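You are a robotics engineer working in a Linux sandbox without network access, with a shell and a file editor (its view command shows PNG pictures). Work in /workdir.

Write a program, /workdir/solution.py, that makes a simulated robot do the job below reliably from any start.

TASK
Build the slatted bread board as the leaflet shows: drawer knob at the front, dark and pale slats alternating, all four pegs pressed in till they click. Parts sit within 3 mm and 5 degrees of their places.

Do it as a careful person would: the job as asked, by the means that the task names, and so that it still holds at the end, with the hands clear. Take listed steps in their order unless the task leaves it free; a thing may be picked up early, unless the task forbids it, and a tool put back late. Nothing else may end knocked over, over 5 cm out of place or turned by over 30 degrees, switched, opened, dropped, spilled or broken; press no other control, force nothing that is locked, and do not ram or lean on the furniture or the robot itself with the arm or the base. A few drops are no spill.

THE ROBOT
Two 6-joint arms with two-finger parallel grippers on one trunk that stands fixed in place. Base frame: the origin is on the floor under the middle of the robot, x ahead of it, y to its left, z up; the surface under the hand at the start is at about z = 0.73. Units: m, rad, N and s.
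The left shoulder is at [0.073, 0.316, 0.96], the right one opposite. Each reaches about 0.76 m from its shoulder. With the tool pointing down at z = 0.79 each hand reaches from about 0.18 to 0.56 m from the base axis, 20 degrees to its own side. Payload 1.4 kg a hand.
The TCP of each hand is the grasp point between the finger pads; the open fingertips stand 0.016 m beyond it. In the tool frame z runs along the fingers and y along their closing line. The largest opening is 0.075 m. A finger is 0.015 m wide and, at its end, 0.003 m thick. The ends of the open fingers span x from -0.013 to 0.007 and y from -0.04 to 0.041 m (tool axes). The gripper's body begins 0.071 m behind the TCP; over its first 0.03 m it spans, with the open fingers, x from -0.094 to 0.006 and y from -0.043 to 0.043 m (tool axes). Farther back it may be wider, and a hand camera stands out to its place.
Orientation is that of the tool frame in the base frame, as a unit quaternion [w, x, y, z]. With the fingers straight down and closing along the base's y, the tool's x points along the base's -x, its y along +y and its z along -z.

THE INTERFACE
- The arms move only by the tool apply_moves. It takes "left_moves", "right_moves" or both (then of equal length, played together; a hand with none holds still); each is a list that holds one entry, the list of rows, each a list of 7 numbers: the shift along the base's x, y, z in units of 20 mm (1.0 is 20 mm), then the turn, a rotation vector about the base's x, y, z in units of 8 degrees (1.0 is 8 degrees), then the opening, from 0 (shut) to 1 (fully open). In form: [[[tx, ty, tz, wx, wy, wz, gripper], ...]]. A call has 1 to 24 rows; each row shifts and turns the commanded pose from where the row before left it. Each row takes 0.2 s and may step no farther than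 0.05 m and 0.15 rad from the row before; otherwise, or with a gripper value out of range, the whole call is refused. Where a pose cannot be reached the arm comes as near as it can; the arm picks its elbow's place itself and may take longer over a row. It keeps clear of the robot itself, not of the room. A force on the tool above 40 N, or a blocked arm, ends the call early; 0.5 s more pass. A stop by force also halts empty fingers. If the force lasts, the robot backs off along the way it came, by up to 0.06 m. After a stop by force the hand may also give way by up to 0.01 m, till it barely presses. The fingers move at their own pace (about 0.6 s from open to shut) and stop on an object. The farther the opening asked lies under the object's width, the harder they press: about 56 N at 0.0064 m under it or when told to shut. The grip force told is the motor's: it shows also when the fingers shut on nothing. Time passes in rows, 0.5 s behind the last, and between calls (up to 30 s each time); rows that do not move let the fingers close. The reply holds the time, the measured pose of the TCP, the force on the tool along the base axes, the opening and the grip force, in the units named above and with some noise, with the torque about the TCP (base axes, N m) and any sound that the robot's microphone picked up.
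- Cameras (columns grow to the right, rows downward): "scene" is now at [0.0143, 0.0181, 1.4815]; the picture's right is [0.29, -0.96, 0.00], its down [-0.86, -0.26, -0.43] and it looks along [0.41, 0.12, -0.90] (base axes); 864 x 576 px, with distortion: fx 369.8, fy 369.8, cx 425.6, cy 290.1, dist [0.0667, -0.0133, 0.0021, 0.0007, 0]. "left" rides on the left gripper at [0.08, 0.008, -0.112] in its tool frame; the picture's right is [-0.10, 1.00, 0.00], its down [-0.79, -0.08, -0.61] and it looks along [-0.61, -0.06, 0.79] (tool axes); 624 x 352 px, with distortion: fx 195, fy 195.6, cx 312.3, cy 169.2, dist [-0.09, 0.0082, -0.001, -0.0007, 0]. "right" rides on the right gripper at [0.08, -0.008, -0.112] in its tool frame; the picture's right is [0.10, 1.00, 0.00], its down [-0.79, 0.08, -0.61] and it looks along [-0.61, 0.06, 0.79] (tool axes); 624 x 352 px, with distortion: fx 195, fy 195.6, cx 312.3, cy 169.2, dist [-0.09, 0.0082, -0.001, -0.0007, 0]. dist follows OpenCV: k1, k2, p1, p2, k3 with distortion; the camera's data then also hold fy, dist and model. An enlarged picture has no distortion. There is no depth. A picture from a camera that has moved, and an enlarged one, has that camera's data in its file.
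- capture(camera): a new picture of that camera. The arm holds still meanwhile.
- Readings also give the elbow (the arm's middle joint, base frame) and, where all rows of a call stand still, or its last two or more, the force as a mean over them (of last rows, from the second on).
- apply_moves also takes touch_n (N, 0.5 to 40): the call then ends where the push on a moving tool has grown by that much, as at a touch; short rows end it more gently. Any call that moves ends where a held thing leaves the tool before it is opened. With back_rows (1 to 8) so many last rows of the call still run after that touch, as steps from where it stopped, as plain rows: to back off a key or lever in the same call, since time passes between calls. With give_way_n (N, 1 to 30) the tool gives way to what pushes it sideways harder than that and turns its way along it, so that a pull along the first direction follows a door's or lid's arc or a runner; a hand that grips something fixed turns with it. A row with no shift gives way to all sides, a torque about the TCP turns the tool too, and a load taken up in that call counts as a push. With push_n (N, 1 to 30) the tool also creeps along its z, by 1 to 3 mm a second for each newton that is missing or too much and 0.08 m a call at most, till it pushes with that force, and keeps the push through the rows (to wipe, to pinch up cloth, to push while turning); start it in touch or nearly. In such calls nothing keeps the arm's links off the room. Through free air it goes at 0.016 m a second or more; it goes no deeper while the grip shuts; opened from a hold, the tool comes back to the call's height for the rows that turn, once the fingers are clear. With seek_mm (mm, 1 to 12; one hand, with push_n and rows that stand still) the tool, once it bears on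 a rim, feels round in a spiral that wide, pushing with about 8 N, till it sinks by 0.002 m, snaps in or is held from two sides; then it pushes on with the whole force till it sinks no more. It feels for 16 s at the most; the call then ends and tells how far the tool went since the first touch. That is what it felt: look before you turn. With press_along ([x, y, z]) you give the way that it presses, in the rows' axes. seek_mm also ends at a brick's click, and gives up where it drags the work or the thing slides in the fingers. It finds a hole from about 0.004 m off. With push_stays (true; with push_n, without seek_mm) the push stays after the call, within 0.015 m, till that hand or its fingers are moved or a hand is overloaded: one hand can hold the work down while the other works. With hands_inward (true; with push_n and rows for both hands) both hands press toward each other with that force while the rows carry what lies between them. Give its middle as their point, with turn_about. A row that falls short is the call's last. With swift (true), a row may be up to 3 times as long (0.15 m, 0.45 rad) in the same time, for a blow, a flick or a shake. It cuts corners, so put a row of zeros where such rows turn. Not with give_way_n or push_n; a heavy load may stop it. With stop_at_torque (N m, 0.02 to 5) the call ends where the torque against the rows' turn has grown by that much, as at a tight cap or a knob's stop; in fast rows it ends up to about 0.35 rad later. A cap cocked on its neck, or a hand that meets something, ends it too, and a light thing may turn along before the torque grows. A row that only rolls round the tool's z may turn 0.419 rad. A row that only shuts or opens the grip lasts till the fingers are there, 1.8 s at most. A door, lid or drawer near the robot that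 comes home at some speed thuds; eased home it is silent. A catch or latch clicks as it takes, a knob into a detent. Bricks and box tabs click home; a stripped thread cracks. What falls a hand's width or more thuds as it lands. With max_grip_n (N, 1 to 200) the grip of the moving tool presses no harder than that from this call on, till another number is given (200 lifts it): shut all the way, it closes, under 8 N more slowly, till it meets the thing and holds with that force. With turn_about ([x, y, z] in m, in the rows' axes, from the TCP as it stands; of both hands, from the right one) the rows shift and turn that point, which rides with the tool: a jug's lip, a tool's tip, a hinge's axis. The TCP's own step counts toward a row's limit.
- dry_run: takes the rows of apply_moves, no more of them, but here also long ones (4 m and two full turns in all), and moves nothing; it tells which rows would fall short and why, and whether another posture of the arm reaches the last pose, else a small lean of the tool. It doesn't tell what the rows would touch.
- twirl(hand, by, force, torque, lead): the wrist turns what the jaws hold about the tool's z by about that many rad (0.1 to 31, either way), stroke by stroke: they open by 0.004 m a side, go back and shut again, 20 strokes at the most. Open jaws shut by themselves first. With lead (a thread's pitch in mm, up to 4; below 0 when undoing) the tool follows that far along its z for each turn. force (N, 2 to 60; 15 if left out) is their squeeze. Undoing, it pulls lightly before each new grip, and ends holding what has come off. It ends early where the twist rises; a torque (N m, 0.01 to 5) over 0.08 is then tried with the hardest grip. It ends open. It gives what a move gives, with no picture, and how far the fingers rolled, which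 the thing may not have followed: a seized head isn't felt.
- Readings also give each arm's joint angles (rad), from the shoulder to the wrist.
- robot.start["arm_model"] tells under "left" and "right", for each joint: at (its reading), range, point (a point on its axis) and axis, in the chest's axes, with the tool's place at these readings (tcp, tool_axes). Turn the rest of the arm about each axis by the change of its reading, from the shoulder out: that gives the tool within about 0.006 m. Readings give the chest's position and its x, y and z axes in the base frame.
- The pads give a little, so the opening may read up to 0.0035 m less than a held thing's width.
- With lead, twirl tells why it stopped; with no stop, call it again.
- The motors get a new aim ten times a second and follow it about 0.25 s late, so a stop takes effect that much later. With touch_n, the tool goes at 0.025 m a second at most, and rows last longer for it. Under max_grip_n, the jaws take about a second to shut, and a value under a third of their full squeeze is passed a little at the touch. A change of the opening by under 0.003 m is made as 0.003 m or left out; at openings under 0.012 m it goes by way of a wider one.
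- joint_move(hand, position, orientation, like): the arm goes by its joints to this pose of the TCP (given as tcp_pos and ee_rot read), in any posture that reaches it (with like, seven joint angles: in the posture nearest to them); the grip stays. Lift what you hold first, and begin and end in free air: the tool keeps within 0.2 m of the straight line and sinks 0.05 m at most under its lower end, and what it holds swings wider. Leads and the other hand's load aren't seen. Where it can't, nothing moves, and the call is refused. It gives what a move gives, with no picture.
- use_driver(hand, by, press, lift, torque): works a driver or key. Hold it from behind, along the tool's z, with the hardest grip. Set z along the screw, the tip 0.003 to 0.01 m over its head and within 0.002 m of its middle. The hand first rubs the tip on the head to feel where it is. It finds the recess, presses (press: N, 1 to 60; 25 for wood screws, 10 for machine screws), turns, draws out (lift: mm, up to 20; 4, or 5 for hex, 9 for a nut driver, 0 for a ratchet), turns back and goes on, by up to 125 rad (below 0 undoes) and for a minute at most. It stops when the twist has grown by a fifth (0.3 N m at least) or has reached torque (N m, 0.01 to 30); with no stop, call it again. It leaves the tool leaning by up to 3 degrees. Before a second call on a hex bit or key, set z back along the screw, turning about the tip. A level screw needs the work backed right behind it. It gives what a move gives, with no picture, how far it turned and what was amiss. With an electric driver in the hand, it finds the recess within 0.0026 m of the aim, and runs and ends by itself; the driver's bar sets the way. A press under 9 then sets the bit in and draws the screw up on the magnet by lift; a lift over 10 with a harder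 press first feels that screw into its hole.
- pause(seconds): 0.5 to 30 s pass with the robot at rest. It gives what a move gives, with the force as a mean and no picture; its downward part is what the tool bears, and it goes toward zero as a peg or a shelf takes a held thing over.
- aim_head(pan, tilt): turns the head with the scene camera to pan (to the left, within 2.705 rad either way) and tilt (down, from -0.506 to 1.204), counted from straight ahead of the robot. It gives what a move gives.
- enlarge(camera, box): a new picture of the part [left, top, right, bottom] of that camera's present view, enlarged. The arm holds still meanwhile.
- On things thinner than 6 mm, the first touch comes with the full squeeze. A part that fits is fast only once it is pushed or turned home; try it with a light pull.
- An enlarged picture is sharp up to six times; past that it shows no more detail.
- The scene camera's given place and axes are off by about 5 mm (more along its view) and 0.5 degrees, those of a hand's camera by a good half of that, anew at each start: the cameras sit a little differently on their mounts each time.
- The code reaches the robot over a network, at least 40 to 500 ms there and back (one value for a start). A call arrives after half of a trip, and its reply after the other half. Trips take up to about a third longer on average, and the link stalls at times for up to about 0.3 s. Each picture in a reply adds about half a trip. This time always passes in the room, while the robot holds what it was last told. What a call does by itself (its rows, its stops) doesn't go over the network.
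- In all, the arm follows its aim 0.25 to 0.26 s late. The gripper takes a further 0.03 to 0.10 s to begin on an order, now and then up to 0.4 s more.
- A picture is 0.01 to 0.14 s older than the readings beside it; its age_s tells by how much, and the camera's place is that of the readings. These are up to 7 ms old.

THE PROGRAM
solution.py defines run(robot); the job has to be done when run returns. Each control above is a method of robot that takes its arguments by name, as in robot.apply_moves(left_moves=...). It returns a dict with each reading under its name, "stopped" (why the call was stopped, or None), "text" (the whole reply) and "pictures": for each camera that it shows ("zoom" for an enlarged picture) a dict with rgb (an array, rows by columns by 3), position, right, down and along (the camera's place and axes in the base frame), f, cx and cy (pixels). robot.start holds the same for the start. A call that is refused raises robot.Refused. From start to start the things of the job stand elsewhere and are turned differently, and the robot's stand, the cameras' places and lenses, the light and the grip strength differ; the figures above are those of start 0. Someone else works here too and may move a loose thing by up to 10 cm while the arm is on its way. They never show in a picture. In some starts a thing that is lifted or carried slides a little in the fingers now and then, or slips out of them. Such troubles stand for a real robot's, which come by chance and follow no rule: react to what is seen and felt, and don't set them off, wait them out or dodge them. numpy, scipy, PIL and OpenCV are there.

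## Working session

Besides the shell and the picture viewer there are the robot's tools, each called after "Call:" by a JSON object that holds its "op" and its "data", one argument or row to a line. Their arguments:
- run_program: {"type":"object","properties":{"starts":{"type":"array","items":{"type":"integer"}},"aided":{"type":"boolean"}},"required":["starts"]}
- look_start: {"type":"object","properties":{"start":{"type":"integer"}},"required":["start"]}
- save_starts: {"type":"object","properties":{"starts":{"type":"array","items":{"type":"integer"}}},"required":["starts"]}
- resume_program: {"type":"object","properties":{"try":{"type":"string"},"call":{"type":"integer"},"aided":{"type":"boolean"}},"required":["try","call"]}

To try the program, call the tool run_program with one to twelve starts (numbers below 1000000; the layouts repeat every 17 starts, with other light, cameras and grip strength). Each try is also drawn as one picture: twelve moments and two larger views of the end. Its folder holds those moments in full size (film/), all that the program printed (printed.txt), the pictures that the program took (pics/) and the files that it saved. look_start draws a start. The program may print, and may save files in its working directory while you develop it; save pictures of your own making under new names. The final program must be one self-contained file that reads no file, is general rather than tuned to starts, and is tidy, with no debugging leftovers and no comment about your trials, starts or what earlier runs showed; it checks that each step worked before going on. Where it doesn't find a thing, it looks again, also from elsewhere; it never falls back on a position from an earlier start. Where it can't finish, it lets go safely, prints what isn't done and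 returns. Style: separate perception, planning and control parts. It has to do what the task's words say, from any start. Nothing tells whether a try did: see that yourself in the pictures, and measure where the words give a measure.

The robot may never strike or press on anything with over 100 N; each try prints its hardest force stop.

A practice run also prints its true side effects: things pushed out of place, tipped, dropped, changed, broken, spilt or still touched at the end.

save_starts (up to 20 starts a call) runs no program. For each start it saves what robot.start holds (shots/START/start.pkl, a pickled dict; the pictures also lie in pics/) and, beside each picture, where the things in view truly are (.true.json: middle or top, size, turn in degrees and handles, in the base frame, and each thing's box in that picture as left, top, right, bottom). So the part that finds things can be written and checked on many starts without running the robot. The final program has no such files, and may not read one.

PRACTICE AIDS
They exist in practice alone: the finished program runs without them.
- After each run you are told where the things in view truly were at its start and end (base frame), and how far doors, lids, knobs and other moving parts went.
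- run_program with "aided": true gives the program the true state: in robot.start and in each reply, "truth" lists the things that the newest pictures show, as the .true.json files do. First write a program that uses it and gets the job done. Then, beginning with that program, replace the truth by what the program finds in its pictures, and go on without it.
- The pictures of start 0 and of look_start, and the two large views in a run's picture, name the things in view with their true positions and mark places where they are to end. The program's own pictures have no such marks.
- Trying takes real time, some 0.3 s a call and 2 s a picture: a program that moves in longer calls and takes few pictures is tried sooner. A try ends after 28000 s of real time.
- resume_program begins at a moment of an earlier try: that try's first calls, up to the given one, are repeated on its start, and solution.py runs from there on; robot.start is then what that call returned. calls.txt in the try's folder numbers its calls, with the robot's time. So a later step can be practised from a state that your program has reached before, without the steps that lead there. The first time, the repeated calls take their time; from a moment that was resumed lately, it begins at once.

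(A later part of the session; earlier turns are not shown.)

```bash
cd /workdir; mkdir -p tmp; cat > tmp/ov.py <<'E'
import pickle, json, numpy as np, cv2
ims=[]
for s in range(17):
    d=pickle.load(open(f'shots/{s}/start.pkl','rb'))
    im=d['pictures']['scene']['rgb'][20:440,130:730].copy()
    cv2.putText(im,str(s),(5,30),0,1,(255,255,0),2)
    ims.append(im)
    th={}
    print('==',s,d['left_tcp_pos'],d['right_tcp_pos'],d['head pan, tilt'], d['chest position'])
    allt=[]
    for c in ('scene','left','right'):
        for t in json.load(open(f'shots/{s}/pics/000_{c}.true.json'))['things']:
            t=dict(t); t.pop('box',None)
            if t not in allt: allt.append(t)
    allt.sort(key=lambda t:(t['name'][-4:],t['centre'][0]))
    for t in allt: print('  ',t['name'],t['centre'],t['size'],t['yaw'],t['tilt'],{k:v for k,v in t.items() if k not in('name','centre','size','yaw','tilt','foot_top_z')})
ims.append(np.zeros_like(ims[0]))
for k in range(3):
    g=np.vstack([np.hstack(ims[k*6+i*3:k*6+i*3+3]) for i in range(2)])
    cv2.imwrite(f'tmp/ov{k}.png',g[:,:,::-1])
E
python3 tmp/ov.py
```

```text
== 0 [0.1938, 0.5231, 1.0012] [0.2728, 0.0095, 0.9497] [0.291, 1.124] [-0.0001, -0.0001, 0.96]
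   locking peg [0.28, 0.36, 0.769] [0.016, 0.016, 0.062] -90.0 0 {}
   locking peg [0.35, 0.36, 0.769] [0.016, 0.016, 0.062] -90.0 0 {}
   crumb drawer [0.34, -0.2, 0.755] [0.149, 0.223, 0.034] -92.0 0 {}
   bread board base [0.461, 0.191, 0.741] [0.2, 0.22, 0.022] -89.0 0 {}
   notched rail [0.345, -0.068, 0.755] [0.024, 0.22, 0.034] -92.0 0 {}
   notched rail [0.347, -0.002, 0.755] [0.024, 0.22, 0.034] -92.0 0 {}
   back rail [0.548, 0.52, 0.755] [0.151, 0.016, 0.034] -90.0 0 {}
   dark slat [0.258, 0.52, 0.752] [0.188, 0.012, 0.012] -90.0 0 {}
   dark slat [0.299, 0.52, 0.752] [0.188, 0.012, 0.012] -90.0 0 {}
   pale slat [0.34, 0.52, 0.752] [0.188, 0.012, 0.012] -90.0 0 {}
   dark slat [0.381, 0.52, 0.752] [0.188, 0.012, 0.012] -90.0 0 {}
   pale slat [0.422, 0.52, 0.752] [0.188, 0.012, 0.012] -90.0 0 {}
   dark slat [0.463, 0.52, 0.752] [0.188, 0.012, 0.012] -90.0 0 {}
   pale slat [0.504, 0.52, 0.752] [0.188, 0.012, 0.012] -90.0 0 {}
   keeper strip [0.489, -0.135, 0.75] [0.024, 0.22, 0.009] -2.0 0 {}
   keeper strip [0.539, -0.136, 0.75] [0.024, 0.22, 0.009] -2.0 0 {}
== 1 [0.3307, 0.2188, 0.9489] [0.327, -0.0703, 0.9494] [0.192, 1.107] [-0.0, 0.0002, 0.9599]
   locking peg [0.28, 0.26, 0.769] [0.016, 0.016, 0.062] -90.0 0 {}
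   locking peg [0.35, 0.26, 0.769] [0.016, 0.016, 0.062] -90.0 0 {}
   crumb drawer [0.357, -0.286, 0.755] [0.149, 0.223, 0.034] -92.0 0 {}
   bread board base [0.452, 0.078, 0.741] [0.2, 0.22, 0.022] -86.0 0 {}
   notched rail [0.262, 0.076, 0.747] [0.024, 0.22, 0.034] 162.0 0 {}
   notched rail [0.361, -0.154, 0.755] [0.024, 0.22, 0.034] -92.0 0 {}
   back rail [0.548, 0.42, 0.755] [0.151, 0.016, 0.034] -90.0 0 {}
   dark slat [0.258, 0.42, 0.752] [0.188, 0.012, 0.012] -90.0 0 {}
   dark slat [0.299, 0.42, 0.752] [0.188, 0.012, 0.012] -90.0 0 {}
   pale slat [0.34, 0.42, 0.752] [0.188, 0.012, 0.012] -90.0 0 {}
   dark slat [0.381, 0.42, 0.752] [0.188, 0.012, 0.012] -90.0 0 {}
   pale slat [0.422, 0.42, 0.752] [0.188, 0.012, 0.012] -90.0 0 {}
   dark slat [0.463, 0.42, 0.752] [0.188, 0.012, 0.012] -90.0 0 {}
   pale slat [0.504, 0.42, 0.752] [0.188, 0.012, 0.012] -90.0 0 {}
   keeper strip [0.506, -0.22, 0.75] [0.024, 0.22, 0.009] -2.0 0 {}
   keeper strip [0.556, -0.221, 0.75] [0.024, 0.22, 0.009] -2.0 0 {}
== 2 [0.3265, 0.5241, 0.9492] [0.301, -0.1445, 0.9827] [-0.01, 1.112] [-0.0, 0.0, 0.96]
   locking peg [0.262, 0.207, 0.744] [0.016, 0.016, 0.062] -62.0 85 {}
   locking peg [0.35, 0.21, 0.769] [0.016, 0.016, 0.062] -90.0 0 {}
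   crumb drawer [0.332, -0.344, 0.755] [0.149, 0.223, 0.034] -90.0 0 {}
   bread board base [0.447, 0.026, 0.741] [0.2, 0.22, 0.022] -90.0 0 {}
   notched rail [0.332, -0.212, 0.755] [0.024, 0.22, 0.034] -90.0 0 {}
   notched rail [0.348, -0.138, 0.755] [0.024, 0.22, 0.034] -90.0 0 {}
   back rail [0.548, 0.37, 0.755] [0.151, 0.016, 0.034] -90.0 0 {}
   dark slat [0.258, 0.37, 0.752] [0.188, 0.012, 0.012] -90.0 0 {}
   dark slat [0.299, 0.37, 0.752] [0.188, 0.012, 0.012] -90.0 0 {}
   pale slat [0.34, 0.37, 0.752] [0.188, 0.012, 0.012] -90.0 0 {}
   dark slat [0.381, 0.37, 0.752] [0.188, 0.012, 0.012] -90.0 0 {}
   pale slat [0.422, 0.37, 0.752] [0.188, 0.012, 0.012] -90.0 0 {}
   dark slat [0.463, 0.37, 0.752] [0.188, 0.012, 0.012] -90.0 0 {}
   pale slat [0.504, 0.37, 0.752] [0.188, 0.012, 0.012] -90.0 0 {}
   keeper strip [0.478, -0.274, 0.75] [0.024, 0.22, 0.009] 0.0 0 {}
   keeper strip [0.528, -0.273, 0.75] [0.024, 0.22, 0.009] 0.0 0 {}
== 3 [0.3584, 0.1672, 0.9492] [0.3003, -0.1458, 1.0015] [0.019, 1.07] [0.0001, 0.0, 0.9599]
   locking peg [0.33, 0.21, 0.769] [0.016, 0.016, 0.062] -90.0 0 {}
   locking peg [0.4, 0.21, 0.769] [0.016, 0.016, 0.062] -90.0 0 {}
   crumb drawer [0.402, -0.349, 0.755] [0.149, 0.223, 0.034] -91.0 0 {}
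   bread board base [0.499, 0.033, 0.741] [0.2, 0.22, 0.022] -92.0 0 {}
   notched rail [0.322, 0.014, 0.747] [0.024, 0.22, 0.034] -164.0 0 {}
   notched rail [0.397, -0.228, 0.755] [0.024, 0.22, 0.034] 91.0 0 {}
   back rail [0.598, 0.37, 0.755] [0.151, 0.016, 0.034] -90.0 0 {}
   dark slat [0.308, 0.37, 0.752] [0.188, 0.012, 0.012] -90.0 0 {}
   dark slat [0.349, 0.37, 0.752] [0.188, 0.012, 0.012] -90.0 0 {}
   pale slat [0.39, 0.37, 0.752] [0.188, 0.012, 0.012] -90.0 0 {}
   dark slat [0.431, 0.37, 0.752] [0.188, 0.012, 0.012] -90.0 0 {}
   pale slat [0.472, 0.37, 0.752] [0.188, 0.012, 0.012] -90.0 0 {}
   dark slat [0.513, 0.37, 0.752] [0.188, 0.012, 0.012] -90.0 0 {}
   pale slat [0.554, 0.37, 0.752] [0.188, 0.012, 0.012] -90.0 0 {}
   keeper strip [0.55, -0.281, 0.75] [0.024, 0.22, 0.009] -1.0 0 {}
   keeper strip [0.6, -0.282, 0.75] [0.024, 0.22, 0.009] -1.0 0 {}
== 4 [0.3685, 0.3633, 0.9494] [0.2723, -0.0174, 0.9494] [0.246, 1.101] [-0.0001, -0.0001, 0.9602]
   locking peg [0.33, 0.36, 0.769] [0.016, 0.016, 0.062] -90.0 0 {}
   locking peg [0.4, 0.36, 0.769] [0.016, 0.016, 0.062] -90.0 0 {}
   crumb drawer [0.377, -0.19, 0.755] [0.149, 0.223, 0.034] -70.0 0 {}
   bread board base [0.502, 0.183, 0.741] [0.2, 0.22, 0.022] -89.0 0 {}
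   notched rail [0.289, 0.087, 0.753] [0.024, 0.22, 0.034] 3.0 3 {}
   notched rail [0.401, -0.052, 0.755] [0.024, 0.22, 0.034] -91.0 0 {}
   back rail [0.598, 0.52, 0.755] [0.151, 0.016, 0.034] -90.0 0 {}
   dark slat [0.308, 0.52, 0.752] [0.188, 0.012, 0.012] -90.0 0 {}
   dark slat [0.349, 0.52, 0.752] [0.188, 0.012, 0.012] -90.0 0 {}
   pale slat [0.39, 0.52, 0.752] [0.188, 0.012, 0.012] -90.0 0 {}
   dark slat [0.431, 0.52, 0.752] [0.188, 0.012, 0.012] -90.0 0 {}
   pale slat [0.478, 0.568, 0.751] [0.188, 0.012, 0.012] -95.0 5 {}
   dark slat [0.513, 0.52, 0.752] [0.188, 0.012, 0.012] -90.0 0 {}
   pale slat [0.554, 0.52, 0.752] [0.188, 0.012, 0.012] -90.0 0 {}
   keeper strip [0.546, -0.117, 0.75] [0.024, 0.22, 0.009] -1.0 0 {}
   keeper strip [0.596, -0.118, 0.75] [0.024, 0.22, 0.009] -1.0 0 {}
== 5 [0.3604, 0.1631, 0.9493] [0.3025, -0.1394, 1.0024] [0.054, 1.065] [0.0, 0.0, 0.9599]
   locking peg [0.33, 0.21, 0.769] [0.016, 0.016, 0.062] -90.0 0 {}
   locking peg [0.4, 0.21, 0.769] [0.016, 0.016, 0.062] -90.0 0 {}
   crumb drawer [0.386, -0.355, 0.755] [0.149, 0.223, 0.034] 91.0 0 {}
   bread board base [0.482, 0.036, 0.741] [0.2, 0.22, 0.022] -89.0 0 {}
   notched rail [0.383, -0.166, 0.755] [0.024, 0.22, 0.034] -86.0 0 {}
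   notched rail [0.388, -0.231, 0.755] [0.024, 0.22, 0.034] -86.0 0 {}
   back rail [0.598, 0.37, 0.755] [0.151, 0.016, 0.034] -90.0 0 {}
   dark slat [0.308, 0.37, 0.752] [0.188, 0.012, 0.012] -90.0 0 {}
   dark slat [0.349, 0.37, 0.752] [0.188, 0.012, 0.012] -90.0 0 {}
   pale slat [0.39, 0.37, 0.752] [0.188, 0.012, 0.012] -90.0 0 {}
   dark slat [0.431, 0.37, 0.752] [0.188, 0.012, 0.012] -90.0 0 {}
   pale slat [0.472, 0.37, 0.752] [0.188, 0.012, 0.012] -90.0 0 {}
   dark slat [0.513, 0.37, 0.752] [0.188, 0.012, 0.012] -90.0 0 {}
   pale slat [0.554, 0.37, 0.752] [0.188, 0.012, 0.012] -90.0 0 {}
   keeper strip [0.538, -0.282, 0.75] [0.024, 0.22, 0.009] 4.0 0 {}
   keeper strip [0.588, -0.278, 0.75] [0.024, 0.22, 0.009] 4.0 0 {}
== 6 [0.3127, 0.1164, 1.0004] [0.3606, -0.1586, 0.9498] [0.0, 1.058] [0.0001, -0.0, 0.9601]
   locking peg [0.33, 0.21, 0.769] [0.016, 0.016, 0.062] -90.0 0 {}
   locking peg [0.4, 0.21, 0.769] [0.016, 0.016, 0.062] -90.0 0 {}
   crumb drawer [0.391, -0.353, 0.755] [0.149, 0.223, 0.034] -94.0 0 {}
   bread board base [0.49, 0.01, 0.741] [0.2, 0.22, 0.022] -92.0 0 {}
   notched rail [0.324, -0.049, 0.752] [0.024, 0.22, 0.034] -179.0 3 {}
   notched rail [0.401, -0.221, 0.755] [0.024, 0.22, 0.034] -94.0 0 {}
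   back rail [0.598, 0.37, 0.755] [0.151, 0.016, 0.034] -90.0 0 {}
   dark slat [0.308, 0.37, 0.752] [0.188, 0.012, 0.012] -90.0 0 {}
   dark slat [0.349, 0.37, 0.752] [0.188, 0.012, 0.012] -90.0 0 {}
   pale slat [0.39, 0.37, 0.752] [0.188, 0.012, 0.012] -90.0 0 {}
   dark slat [0.431, 0.37, 0.752] [0.188, 0.012, 0.012] -90.0 0 {}
   pale slat [0.472, 0.37, 0.752] [0.188, 0.012, 0.012] -90.0 0 {}
   dark slat [0.513, 0.37, 0.752] [0.188, 0.012, 0.012] -90.0 0 {}
   pale slat [0.554, 0.37, 0.752] [0.188, 0.012, 0.012] -90.0 0 {}
   keeper strip [0.542, -0.294, 0.75] [0.024, 0.22, 0.009] -4.0 0 {}
   keeper strip [0.592, -0.297, 0.75] [0.024, 0.22, 0.009] -4.0 0 {}
== 7 [0.218, 0.5016, 0.9939] [0.3267, -0.0728, 0.9495] [0.291, 1.072] [-0.0, -0.0, 0.96]
   locking peg [0.338, 0.323, 0.769] [0.016, 0.016, 0.062] -90.0 0 {}
   locking peg [0.422, 0.314, 0.744] [0.016, 0.016, 0.062] 49.0 85 {}
   crumb drawer [0.398, -0.25, 0.755] [0.149, 0.223, 0.034] -90.0 0 {}
   bread board base [0.503, 0.141, 0.741] [0.2, 0.22, 0.022] -90.0 0 {}
   notched rail [0.398, -0.052, 0.755] [0.024, 0.22, 0.034] -90.0 0 {}
   notched rail [0.398, -0.118, 0.755] [0.024, 0.22, 0.034] -90.0 0 {}
   back rail [0.606, 0.483, 0.755] [0.151, 0.016, 0.034] -90.0 0 {}
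   dark slat [0.316, 0.483, 0.752] [0.188, 0.012, 0.012] -90.0 0 {}
   dark slat [0.357, 0.483, 0.752] [0.188, 0.012, 0.012] -90.0 0 {}
   pale slat [0.398, 0.483, 0.752] [0.188, 0.012, 0.012] -90.0 0 {}
   dark slat [0.439, 0.483, 0.752] [0.188, 0.012, 0.012] -90.0 0 {}
   pale slat [0.48, 0.483, 0.752] [0.188, 0.012, 0.012] -90.0 0 {}
   dark slat [0.521, 0.483, 0.752] [0.188, 0.012, 0.012] -90.0 0 {}
   pale slat [0.562, 0.483, 0.752] [0.188, 0.012, 0.012] -90.0 0 {}
   keeper strip [0.544, -0.18, 0.75] [0.024, 0.22, 0.009] 0.0 0 {}
   keeper strip [0.594, -0.18, 0.75] [0.024, 0.22, 0.009] 0.0 0 {}
== 8 [0.3349, 0.2085, 0.9494] [0.2625, -0.076, 0.9869] [0.019, 1.107] [-0.0001, -0.0001, 0.96]
   locking peg [0.28, 0.26, 0.769] [0.016, 0.016, 0.062] -90.0 0 {}
   locking peg [0.35, 0.26, 0.769] [0.016, 0.016, 0.062] -90.0 0 {}
   crumb drawer [0.343, -0.303, 0.755] [0.149, 0.223, 0.034] -95.0 0 {}
   bread board base [0.437, 0.058, 0.741] [0.2, 0.22, 0.022] -88.0 0 {}
   notched rail [0.259, 0.01, 0.752] [0.024, 0.22, 0.034] 1.0 2 {}
   notched rail [0.354, -0.172, 0.755] [0.024, 0.22, 0.034] -95.0 0 {}
   back rail [0.548, 0.42, 0.755] [0.151, 0.016, 0.034] -90.0 0 {}
   dark slat [0.258, 0.42, 0.752] [0.188, 0.012, 0.012] -90.0 0 {}
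   dark slat [0.299, 0.42, 0.752] [0.188, 0.012, 0.012] -90.0 0 {}
   pale slat [0.34, 0.42, 0.752] [0.188, 0.012, 0.012] -90.0 0 {}
   dark slat [0.381, 0.42, 0.752] [0.188, 0.012, 0.012] -90.0 0 {}
   pale slat [0.422, 0.42, 0.752] [0.188, 0.012, 0.012] -90.0 0 {}
   dark slat [0.463, 0.42, 0.752] [0.188, 0.012, 0.012] -90.0 0 {}
   pale slat [0.504, 0.42, 0.752] [0.188, 0.012, 0.012] -90.0 0 {}
   keeper strip [0.495, -0.245, 0.75] [0.024, 0.22, 0.009] -5.0 0 {}
   keeper strip [0.545, -0.249, 0.75] [0.024, 0.22, 0.009] -5.0 0 {}
== 9 [0.3526, 0.1794, 0.9495] [0.3234, -0.0865, 0.9491] [0.033, 1.105] [0.0001, -0.0002, 0.96]
   locking peg [0.28, 0.26, 0.769] [0.016, 0.016, 0.062] -90.0 0 {}
   locking peg [0.35, 0.26, 0.769] [0.016, 0.016, 0.062] -90.0 0 {}
   crumb drawer [0.351, -0.3, 0.755] [0.149, 0.223, 0.034] -90.0 0 {}
   bread board base [0.446, 0.089, 0.741] [0.2, 0.22, 0.022] -92.0 0 {}
   notched rail [0.258, 0.076, 0.747] [0.024, 0.22, 0.034] 179.0 0 {}
   notched rail [0.352, -0.168, 0.755] [0.024, 0.22, 0.034] -90.0 0 {}
   back rail [0.548, 0.42, 0.755] [0.151, 0.016, 0.034] -90.0 0 {}
   dark slat [0.258, 0.42, 0.752] [0.188, 0.012, 0.012] -90.0 0 {}
   dark slat [0.299, 0.42, 0.752] [0.188, 0.012, 0.012] -90.0 0 {}
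   pale slat [0.34, 0.42, 0.752] [0.188, 0.012, 0.012] -90.0 0 {}
   dark slat [0.381, 0.42, 0.752] [0.188, 0.012, 0.012] -90.0 0 {}
   pale slat [0.422, 0.42, 0.752] [0.188, 0.012, 0.012] -90.0 0 {}
   dark slat [0.463, 0.42, 0.752] [0.188, 0.012, 0.012] -90.0 0 {}
   pale slat [0.504, 0.42, 0.752] [0.188, 0.012, 0.012] -90.0 0 {}
   keeper strip [0.498, -0.23, 0.75] [0.024, 0.22, 0.009] 0.0 0 {}
   keeper strip [0.548, -0.23, 0.75] [0.024, 0.22, 0.009] 0.0 0 {}
== 10 [0.3078, 0.129, 0.9756] [0.3113, -0.1214, 1.0024] [0.08, 1.063] [0.0, -0.0001, 0.9599]
   locking peg [0.352, 0.191, 0.744] [0.016, 0.016, 0.062] -83.0 85 {}
   locking peg [0.397, 0.195, 0.744] [0.016, 0.016, 0.062] -10.0 85 {}
   crumb drawer [0.377, -0.34, 0.755] [0.149, 0.223, 0.034] -90.0 0 {}
   bread board base [0.489, 0.031, 0.741] [0.2, 0.22, 0.022] -92.0 0 {}
   notched rail [0.377, -0.208, 0.755] [0.024, 0.22, 0.034] -90.0 0 {}
   notched rail [0.378, -0.142, 0.755] [0.024, 0.22, 0.034] -90.0 0 {}
   back rail [0.598, 0.37, 0.755] [0.151, 0.016, 0.034] -90.0 0 {}
   dark slat [0.308, 0.37, 0.752] [0.188, 0.012, 0.012] -90.0 0 {}
   dark slat [0.349, 0.37, 0.752] [0.188, 0.012, 0.012] -90.0 0 {}
   pale slat [0.39, 0.37, 0.752] [0.188, 0.012, 0.012] -90.0 0 {}
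   dark slat [0.431, 0.37, 0.752] [0.188, 0.012, 0.012] -90.0 0 {}
   pale slat [0.472, 0.37, 0.752] [0.188, 0.012, 0.012] -90.0 0 {}
   dark slat [0.513, 0.37, 0.752] [0.188, 0.012, 0.012] -90.0 0 {}
   pale slat [0.554, 0.37, 0.752] [0.188, 0.012, 0.012] -90.0 0 {}
   keeper strip [0.523, -0.27, 0.75] [0.024, 0.22, 0.009] 0.0 0 {}
   keeper strip [0.573, -0.27, 0.75] [0.024, 0.22, 0.009] 0.0 0 {}
== 11 [0.3224, 0.0823, 0.9495] [0.2962, -0.1533, 1.0059] [-0.138, 1.112] [0.0001, -0.0001, 0.9599]
   locking peg [0.28, 0.16, 0.769] [0.016, 0.016, 0.062] -90.0 0 {}
   locking peg [0.35, 0.16, 0.769] [0.016, 0.016, 0.062] -90.0 0 {}
   crumb drawer [0.317, -0.397, 0.755] [0.149, 0.223, 0.034] 92.0 0 {}
   bread board base [0.453, -0.024, 0.741] [0.2, 0.22, 0.022] -93.0 0 {}
   notched rail [0.323, -0.205, 0.755] [0.024, 0.22, 0.034] -90.0 0 {}
   notched rail [0.323, -0.271, 0.755] [0.024, 0.22, 0.034] -90.0 0 {}
   back rail [0.548, 0.32, 0.755] [0.151, 0.016, 0.034] -90.0 0 {}
   dark slat [0.258, 0.32, 0.752] [0.188, 0.012, 0.012] -90.0 0 {}
   dark slat [0.299, 0.32, 0.752] [0.188, 0.012, 0.012] -90.0 0 {}
   pale slat [0.34, 0.32, 0.752] [0.188, 0.012, 0.012] -90.0 0 {}
   dark slat [0.381, 0.32, 0.752] [0.188, 0.012, 0.012] -90.0 0 {}
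   pale slat [0.422, 0.32, 0.752] [0.188, 0.012, 0.012] -90.0 0 {}
   dark slat [0.463, 0.32, 0.752] [0.188, 0.012, 0.012] -90.0 0 {}
   pale slat [0.504, 0.32, 0.752] [0.188, 0.012, 0.012] -90.0 0 {}
   keeper strip [0.47, -0.332, 0.75] [0.024, 0.22, 0.009] 0.0 0 {}
   keeper strip [0.52, -0.332, 0.75] [0.024, 0.22, 0.009] 0.0 0 {}
== 12 [0.2913, 0.1627, 0.997] [0.2619, -0.0755, 0.9994] [0.133, 1.107] [-0.0, 0.0, 0.96]
   locking peg [0.28, 0.26, 0.769] [0.016, 0.016, 0.062] -90.0 0 {}
   locking peg [0.359, 0.28, 0.744] [0.016, 0.016, 0.062] 136.0 85 {}
   crumb drawer [0.328, -0.296, 0.755] [0.149, 0.223, 0.034] -90.0 0 {}
   bread board base [0.46, 0.079, 0.741] [0.2, 0.22, 0.022] -94.0 0 {}
   notched rail [0.329, -0.098, 0.755] [0.024, 0.22, 0.034] -90.0 0 {}
   notched rail [0.329, -0.164, 0.755] [0.024, 0.22, 0.034] -90.0 0 {}
   back rail [0.548, 0.42, 0.755] [0.151, 0.016, 0.034] -90.0 0 {}
   dark slat [0.258, 0.42, 0.752] [0.188, 0.012, 0.012] -90.0 0 {}
   dark slat [0.299, 0.42, 0.752] [0.188, 0.012, 0.012] -90.0 0 {}
   pale slat [0.34, 0.42, 0.752] [0.188, 0.012, 0.012] -90.0 0 {}
   dark slat [0.381, 0.42, 0.752] [0.188, 0.012, 0.012] -90.0 0 {}
   pale slat [0.422, 0.42, 0.752] [0.188, 0.012, 0.012] -90.0 0 {}
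   dark slat [0.463, 0.42, 0.752] [0.188, 0.012, 0.012] -90.0 0 {}
   pale slat [0.504, 0.42, 0.752] [0.188, 0.012, 0.012] -90.0 0 {}
   keeper strip [0.474, -0.226, 0.75] [0.024, 0.22, 0.009] 0.0 0 {}
   keeper strip [0.524, -0.226, 0.75] [0.024, 0.22, 0.009] 0.0 0 {}
== 13 [0.2734, 0.4435, 1.0065] [0.3488, -0.1826, 0.9494] [-0.148, 1.049] [-0.0, -0.0, 0.96]
   locking peg [0.385, 0.165, 0.769] [0.016, 0.016, 0.062] -89.0 0 {}
   locking peg [0.455, 0.167, 0.769] [0.016, 0.016, 0.062] -89.0 0 {}
   crumb drawer [0.444, -0.403, 0.755] [0.149, 0.223, 0.034] -86.0 0 {}
   bread board base [0.544, -0.02, 0.741] [0.2, 0.22, 0.022] -82.0 0 {}
   notched rail [0.431, -0.205, 0.755] [0.024, 0.22, 0.034] -86.0 0 {}
   notched rail [0.435, -0.271, 0.755] [0.024, 0.22, 0.034] -86.0 0 {}
   back rail [0.649, 0.331, 0.755] [0.151, 0.016, 0.034] -89.0 0 {}
   dark slat [0.359, 0.325, 0.752] [0.188, 0.012, 0.012] -89.0 0 {}
   dark slat [0.4, 0.326, 0.752] [0.188, 0.012, 0.012] -89.0 0 {}
   pale slat [0.441, 0.327, 0.752] [0.188, 0.012, 0.012] -89.0 0 {}
   dark slat [0.482, 0.328, 0.752] [0.188, 0.012, 0.012] -89.0 0 {}
   pale slat [0.523, 0.329, 0.752] [0.188, 0.012, 0.012] -89.0 0 {}
   dark slat [0.564, 0.329, 0.752] [0.188, 0.012, 0.012] -89.0 0 {}
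   pale slat [0.605, 0.33, 0.752] [0.188, 0.012, 0.012] -89.0 0 {}
   keeper strip [0.585, -0.323, 0.75] [0.024, 0.22, 0.009] 4.0 0 {}
   keeper strip [0.635, -0.32, 0.75] [0.024, 0.22, 0.009] 4.0 0 {}
== 14 [0.3229, 0.2271, 0.9492] [0.2689, -0.0494, 0.9494] [0.148, 1.098] [-0.0002, 0.0, 0.9599]
   locking peg [0.275, 0.27, 0.769] [0.016, 0.016, 0.062] -91.0 0 {}
   locking peg [0.345, 0.269, 0.769] [0.016, 0.016, 0.062] -91.0 0 {}
   crumb drawer [0.349, -0.288, 0.755] [0.149, 0.223, 0.034] -91.0 0 {}
   bread board base [0.448, 0.069, 0.741] [0.2, 0.22, 0.022] -94.0 0 {}
   notched rail [0.352, -0.156, 0.755] [0.024, 0.22, 0.034] -91.0 0 {}
   notched rail [0.354, -0.09, 0.755] [0.024, 0.22, 0.034] -91.0 0 {}
   back rail [0.546, 0.425, 0.755] [0.151, 0.016, 0.034] -91.0 0 {}
   dark slat [0.256, 0.431, 0.752] [0.188, 0.012, 0.012] -91.0 0 {}
   dark slat [0.297, 0.43, 0.752] [0.188, 0.012, 0.012] -91.0 0 {}
   pale slat [0.338, 0.429, 0.752] [0.188, 0.012, 0.012] -91.0 0 {}
   dark slat [0.379, 0.429, 0.752] [0.188, 0.012, 0.012] -91.0 0 {}
   pale slat [0.42, 0.428, 0.752] [0.188, 0.012, 0.012] -91.0 0 {}
   dark slat [0.461, 0.427, 0.752] [0.188, 0.012, 0.012] -91.0 0 {}
   pale slat [0.502, 0.426, 0.752] [0.188, 0.012, 0.012] -91.0 0 {}
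   keeper strip [0.497, -0.221, 0.75] [0.024, 0.22, 0.009] -1.0 0 {}
   keeper strip [0.547, -0.222, 0.75] [0.024, 0.22, 0.009] -1.0 0 {}
== 15 [0.3467, 0.1898, 0.9494] [0.3084, -0.1277, 0.971] [0.093, 1.121] [0.0001, -0.0, 0.9602]
   locking peg [0.281, 0.238, 0.744] [0.016, 0.016, 0.062] -176.0 85 {}
   locking peg [0.351, 0.218, 0.769] [0.016, 0.016, 0.062] -89.0 0 {}
   crumb drawer [0.327, -0.345, 0.755] [0.149, 0.223, 0.034] -92.0 0 {}
   bread board base [0.45, 0.031, 0.741] [0.2, 0.22, 0.022] -92.0 0 {}
   notched rail [0.331, -0.213, 0.755] [0.024, 0.22, 0.034] -92.0 0 {}
   notched rail [0.333, -0.147, 0.755] [0.024, 0.22, 0.034] -92.0 0 {}
   back rail [0.546, 0.381, 0.755] [0.151, 0.016, 0.034] -89.0 0 {}
   dark slat [0.256, 0.376, 0.752] [0.188, 0.012, 0.012] -89.0 0 {}
   dark slat [0.297, 0.377, 0.752] [0.188, 0.012, 0.012] -89.0 0 {}
   pale slat [0.338, 0.377, 0.752] [0.188, 0.012, 0.012] -89.0 0 {}
   dark slat [0.379, 0.378, 0.752] [0.188, 0.012, 0.012] -89.0 0 {}
   pale slat [0.42, 0.379, 0.752] [0.188, 0.012, 0.012] -89.0 0 {}
   dark slat [0.461, 0.379, 0.752] [0.188, 0.012, 0.012] -89.0 0 {}
   pale slat [0.502, 0.38, 0.752] [0.188, 0.012, 0.012] -89.0 0 {}
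   keeper strip [0.475, -0.28, 0.75] [0.024, 0.22, 0.009] -2.0 0 {}
   keeper strip [0.525, -0.281, 0.75] [0.024, 0.22, 0.009] -2.0 0 {}
== 16 [0.3066, 0.2482, 0.9492] [0.2739, -0.0116, 0.9495] [0.141, 1.108] [-0.0001, -0.0001, 0.9602]
   locking peg [0.276, 0.345, 0.744] [0.016, 0.016, 0.062] 7.0 85 {}
   locking peg [0.347, 0.303, 0.744] [0.016, 0.016, 0.062] -2.0 85 {}
   crumb drawer [0.347, -0.247, 0.755] [0.149, 0.223, 0.034] -85.0 0 {}
   bread board base [0.433, 0.149, 0.741] [0.2, 0.22, 0.022] -89.0 0 {}
   notched rail [0.33, -0.05, 0.755] [0.024, 0.22, 0.034] -85.0 0 {}
   notched rail [0.336, -0.115, 0.755] [0.024, 0.22, 0.034] -85.0 0 {}
   back rail [0.555, 0.481, 0.755] [0.151, 0.016, 0.034] -91.0 0 {}
   dark slat [0.265, 0.485, 0.752] [0.188, 0.012, 0.012] -91.0 0 {}
   dark slat [0.306, 0.485, 0.752] [0.188, 0.012, 0.012] -91.0 0 {}
   pale slat [0.347, 0.484, 0.752] [0.188, 0.012, 0.012] -91.0 0 {}
   dark slat [0.388, 0.484, 0.752] [0.188, 0.012, 0.012] -91.0 0 {}
   pale slat [0.429, 0.483, 0.752] [0.188, 0.012, 0.012] -91.0 0 {}
   dark slat [0.47, 0.482, 0.752] [0.188, 0.012, 0.012] -91.0 0 {}
   pale slat [0.511, 0.482, 0.752] [0.188, 0.012, 0.012] -91.0 0 {}
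   keeper strip [0.486, -0.164, 0.75] [0.024, 0.22, 0.009] 5.0 0 {}
   keeper strip [0.536, -0.16, 0.75] [0.024, 0.22, 0.009] 5.0 0 {}
```

View /workdir/tmp/ov0.png

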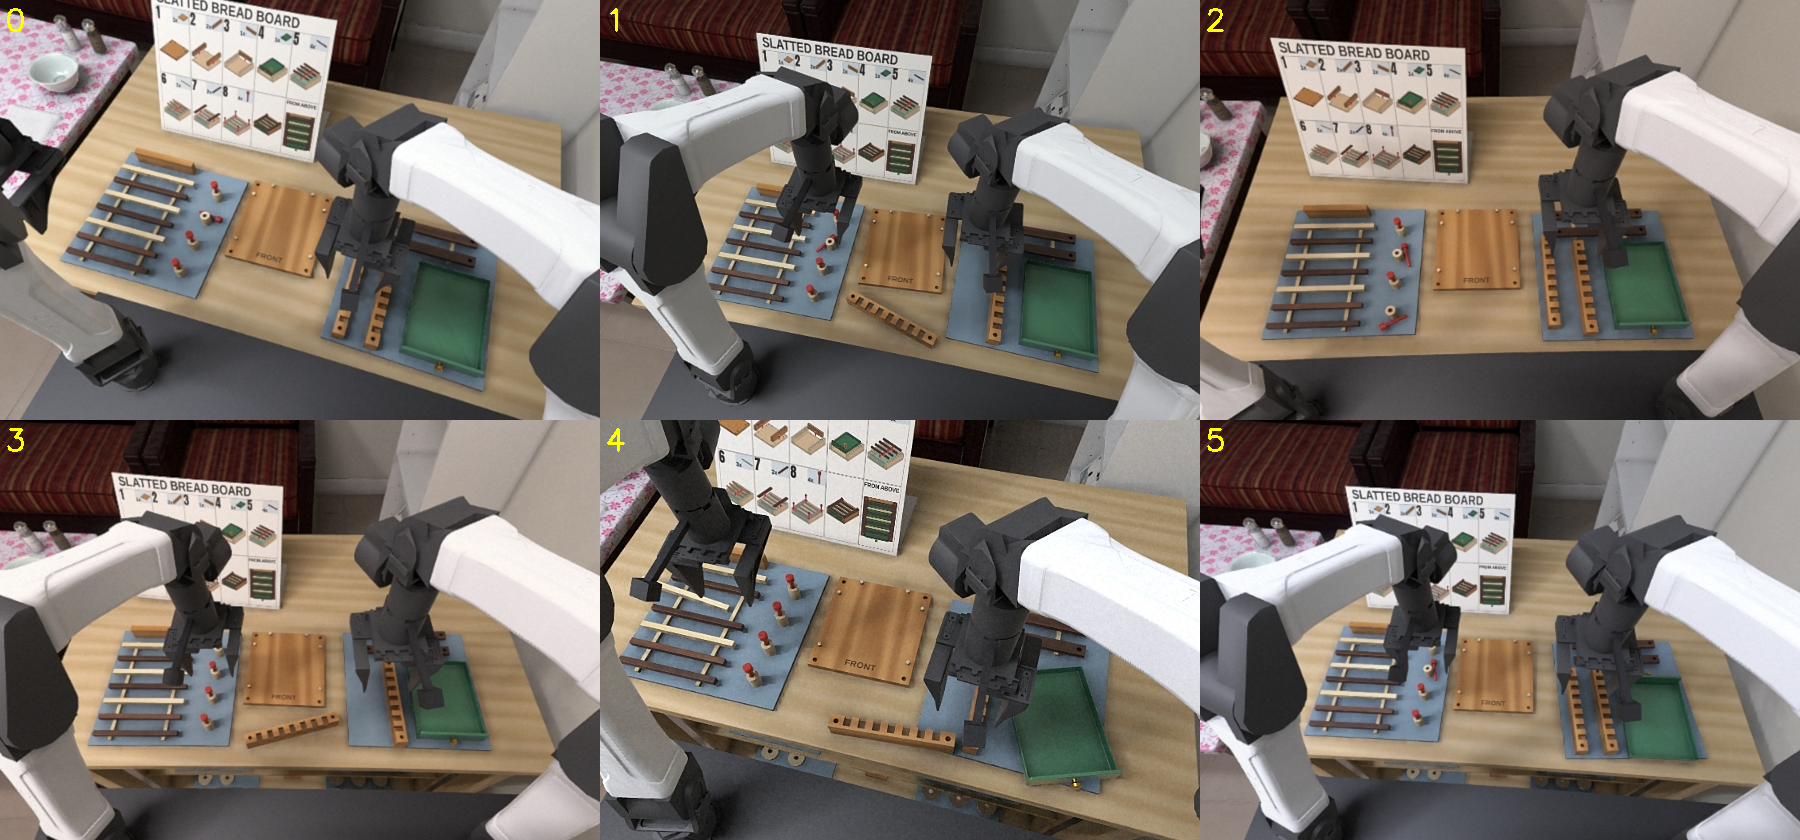

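View /workdir/tmp/ov1.png

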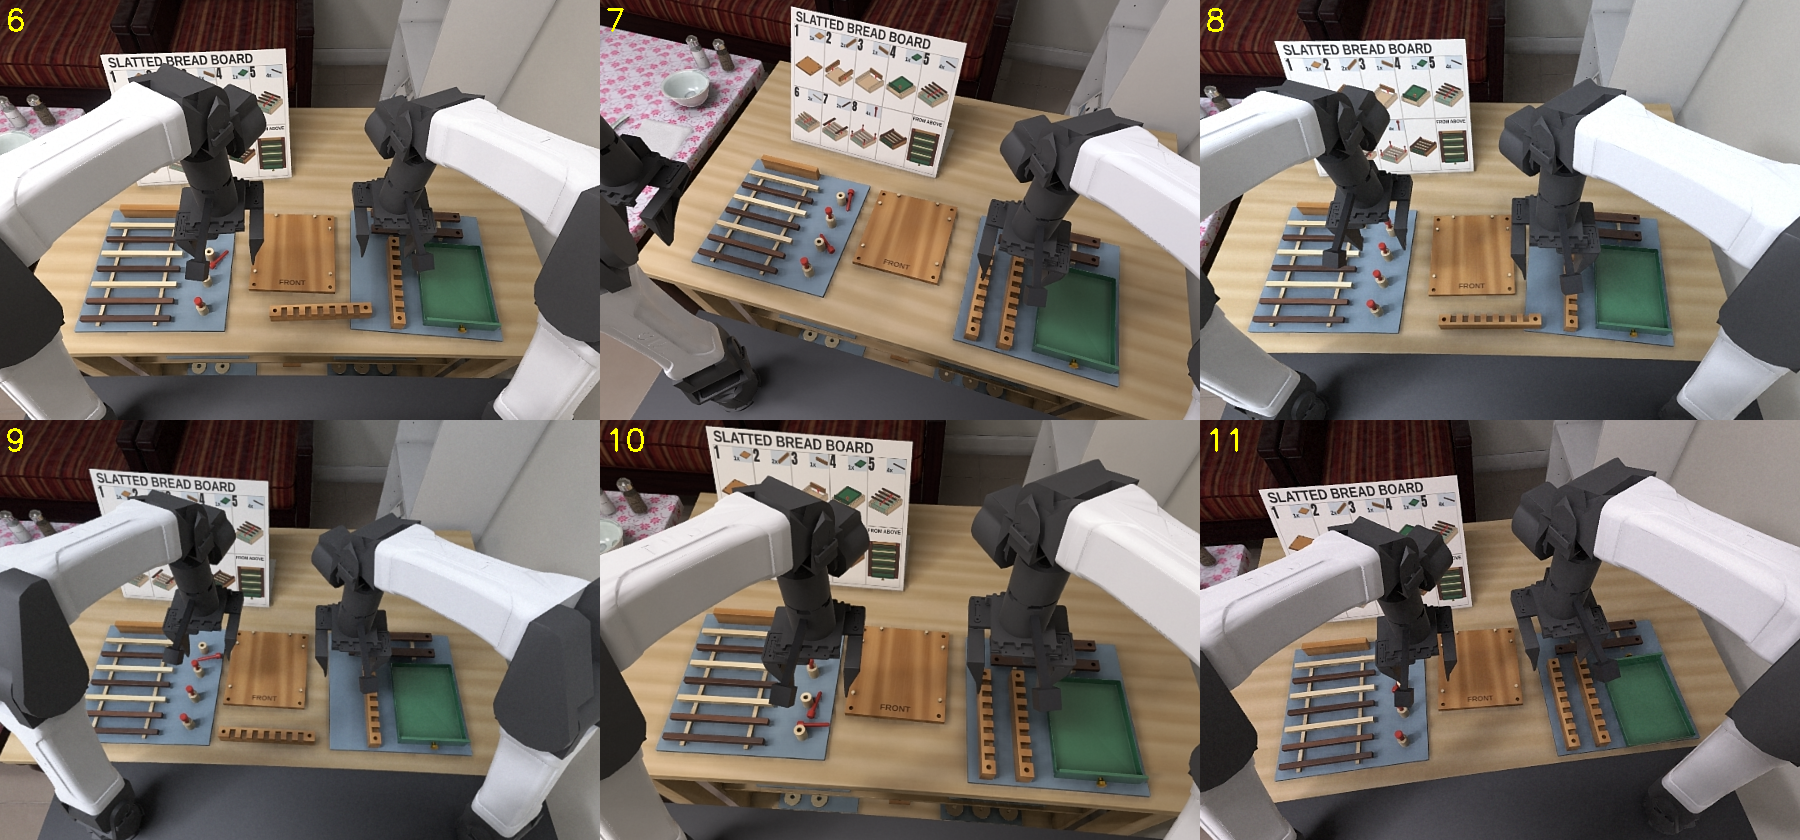

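View /workdir/tmp/ov2.png

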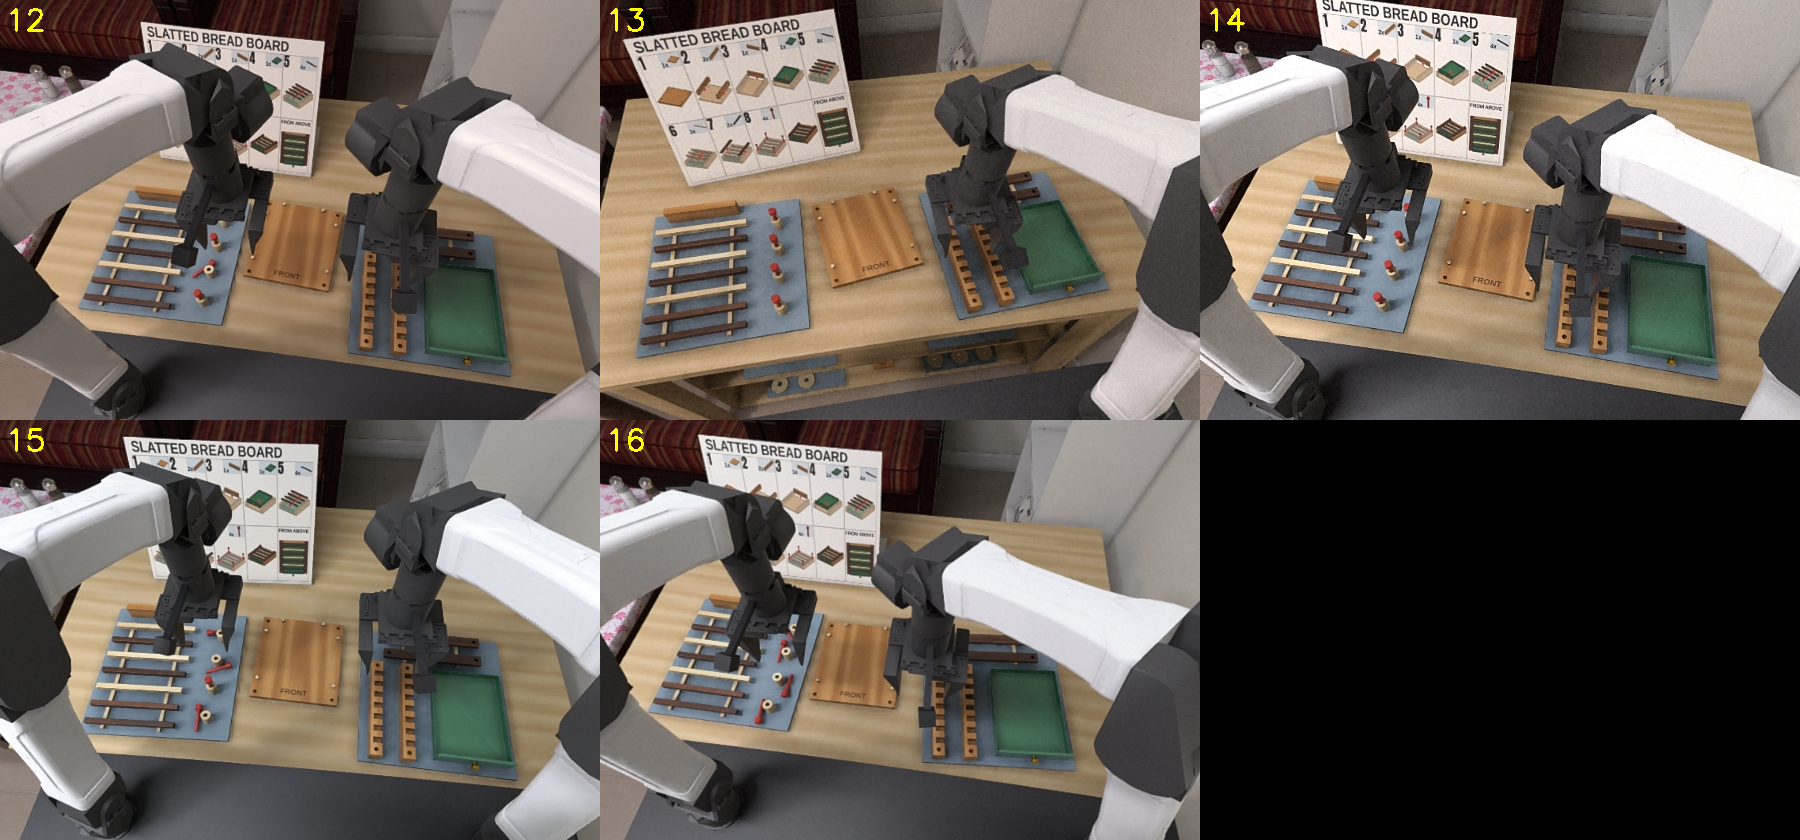

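```bash
cd /workdir; cat > solution.py <<'E'
import numpy as np, pickle
def run(robot):
    s=robot.start
    print(s.get('truth'))
    def rows(p,q):
        d=np.array(q)-np.array(p); n=int(np.ceil(np.linalg.norm(d)/0.04))
        return d,n
    dl,nl=rows(s['left_tcp_pos'],[0.2,0.6,1.0]); dr,nr=rows(s['right_tcp_pos'],[0.2,-0.55,1.0])
    n=max(nl,nr)
    r=robot.apply_moves(left_moves=[[list(dl/n/0.02)+[0,0,0,1]]*n],right_moves=[[list(dr/n/0.02)+[0,0,0,1]]*n])
    print(r['text']); print(r.keys()); print(r['pictures'].keys())
    r=robot.capture(camera='scene')
    print(r['text'])
    for t in r['truth']: print(t)
    for box in ([280,0,470,127],[280,60,470,187],[280,0,400,100],[350,20,470,120],[280,70,400,170],[350,90,470,190],[340,190,484,300],[190,160,370,300],[280,200,370,305],[440,250,560,380],[510,270,640,410],[510,225,630,305]):
        r=robot.enlarge(camera='scene',box=box)
        p=r['pictures']['zoom']
        print(box,{k:(v if k!='rgb' else v.shape) for k,v in p.items()})
E
```

```text
(no output)
```

Call:
{"op": "run_program", "data": {
  "starts": [0],
  "aided": true
}}

```text
start 0: the program ran to its end; ended at 5 s after 14 calls; force stops 0; side effects: none; picture: runs/003_start0/film.png
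truly, at the start (base frame, m): bread board base middle [0.461, 0.191, 0.741], turned -89.0 degrees; notched rail middle [0.347, -0.002, 0.755], turned -92.0 degrees; notched rail middle [0.345, -0.068, 0.755], turned -92.0 degrees; back rail middle [0.548, 0.52, 0.755], turned -90.0 degrees; crumb drawer middle [0.34, -0.2, 0.755], turned -92.0 degrees; dark slat middle [0.258, 0.52, 0.752], turned -90.0 degrees; pale slat middle [0.422, 0.52, 0.752], turned -90.0 degrees; dark slat middle [0.299, 0.52, 0.752], turned -90.0 degrees; pale slat middle [0.34, 0.52, 0.752], turned -90.0 degrees; dark slat middle [0.381, 0.52, 0.752], turned -90.0 degrees; pale slat middle [0.504, 0.52, 0.752], turned -90.0 degrees; dark slat middle [0.463, 0.52, 0.752], turned -90.0 degrees; keeper strip middle [0.489, -0.135, 0.75], turned -2.0 degrees; keeper strip middle [0.539, -0.136, 0.75], turned -2.0 degrees; locking peg middle [0.28, 0.36, 0.769], turned -90.0 degrees; locking peg middle [0.35, 0.36, 0.769], turned -90.0 degrees
truly, at the end (base frame, m): bread board base middle [0.461, 0.191, 0.741], turned -89.0 degrees; notched rail middle [0.347, -0.002, 0.755], turned -92.0 degrees; notched rail middle [0.345, -0.068, 0.755], turned -92.0 degrees; back rail middle [0.548, 0.52, 0.755], turned -90.0 degrees; crumb drawer middle [0.34, -0.2, 0.755], turned -92.0 degrees; dark slat middle [0.258, 0.52, 0.752], turned -90.0 degrees; pale slat middle [0.422, 0.52, 0.752], turned -90.0 degrees; dark slat middle [0.299, 0.52, 0.752], turned -90.0 degrees; pale slat middle [0.34, 0.52, 0.752], turned -90.0 degrees; dark slat middle [0.381, 0.52, 0.752], turned -90.0 degrees; pale slat middle [0.504, 0.52, 0.752], turned -90.0 degrees; dark slat middle [0.463, 0.52, 0.752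], turned -90.0 degrees; keeper strip middle [0.489, -0.135, 0.75], turned -2.0 degrees; keeper strip middle [0.539, -0.136, 0.75], turned -2.0 degrees; locking peg middle [0.28, 0.36, 0.769], turned -90.0 degrees; locking peg middle [0.35, 0.36, 0.769], turned -90.0 degrees
.866e-01, -9.581e-01,  2.000e-04]), 'down': array([-0.864 , -0.2585, -0.4321]), 'along': array([ 0.414 ,  0.1236, -0.9018]), 'f': 2235.7, 'cx': 524.9, 'cy': 1591.6, 'age_s': 0.045, 'rgb': (576, 864, 3)}
[280, 70, 400, 170] {'position': array([0.0142, 0.0184, 1.4815]), 'right': array([ 2.866e-01, -9.581e-01,  2.000e-04]), 'down': array([-0.864 , -0.2585, -0.4321]), 'along': array([ 0.414 ,  0.1236, -0.9018]), 'f': 2181.7, 'cx': 930.1, 'cy': 1275.7, 'age_s': 0.048, 'rgb': (576, 864, 3)}
[350, 90, 470, 190] {'position': array([0.0142, 0.0184, 1.4815]), 'right': array([ 2.866e-01, -9.581e-01,  2.000e-04]), 'down': array([-0.864 , -0.2585, -0.4321]), 'along': array([ 0.414 ,  0.1236, -0.9018]), 'f': 2181.7, 'cx': 523.4, 'cy': 1163.5, 'age_s': 0.041, 'rgb': (576, 864, 3)}
[340, 190, 484, 300] {'position': array([0.0142, 0.0184, 1.4815]), 'right': array([ 2.866e-01, -9.581e-01,  2.000e-04]), 'down': array([-0.864 , -0.2585, -0.4321]), 'along': array([ 0.414 ,  0.1236, -0.9018]), 'f': 1942.6, 'cx': 502.9, 'cy': 523.9, 'age_s': 0.024, 'rgb': (576, 864, 3)}
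[190, 160, 370, 300] {'position': array([0.0142, 0.0184, 1.4815]), 'right': array([ 2.866e-01, -9.581e-01,  2.000e-04]), 'down': array([-0.864 , -0.2585, -0.4321]), 'along': array([ 0.414 ,  0.1236, -0.9018]), 'f': 1531.3, 'cx': 1023.2, 'cy': 534.9, 'age_s': 0.05, 'rgb': (576, 864, 3)}
[280, 200, 370, 305] {'position': array([0.0142, 0.0184, 1.4815]), 'right': array([ 2.866e-01, -9.581e-01,  2.000e-04]), 'down': array([-0.864 , -0.2585, -0.4321]), 'along': array([ 0.414 ,  0.1236, -0.9018]), 'f': 2035.9, 'cx': 981.5, 'cy': 494.1, 'age_s': 0.043, 'rgb': (576, 864, 3)}
[440, 250, 560, 380] {'position': array([0.0142, 0.0184, 1.4815]), 'right': array([ 2.866e-01, -9.581e-01,  2.000e-04]), 'down': array([-0.864 , -0.2585, -0.4321]), 'along': array([ 0.414 ,  0.1236, -0.9018]), 'f': 1645.5, 'cx': 103.9, 'cy': 178.1, 'age_s': 0.035, 'rgb': (576, 864, 3)}
[510, 270, 640, 410] {'position': array([0.0142, 0.0184, 1.4815]), 'right': array([ 2.866e-01, -9.581e-01,  2.000e-04]), 'down': array([-0.864 , -0.2585, -0.4321]), 'along': array([ 0.414 ,  0.1236, -0.9018]), 'f': 1538.2, 'cx': -178.3, 'cy': 83.2, 'age_s': 0.038, 'rgb': (576, 864, 3)}
[510, 225, 630, 305] {'position': array([0.0142, 0.0184, 1.4815]), 'right': array([ 2.866e-01, -9.581e-01,  2.000e-04]), 'down': array([-0.864 , -0.2585, -0.4321]), 'along': array([ 0.414 ,  0.1236, -0.9018]), 'f': 2674.4, 'cx': -596.6, 'cy': 469.1, 'age_s': 0.041, 'rgb': (576, 864, 3)}
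```

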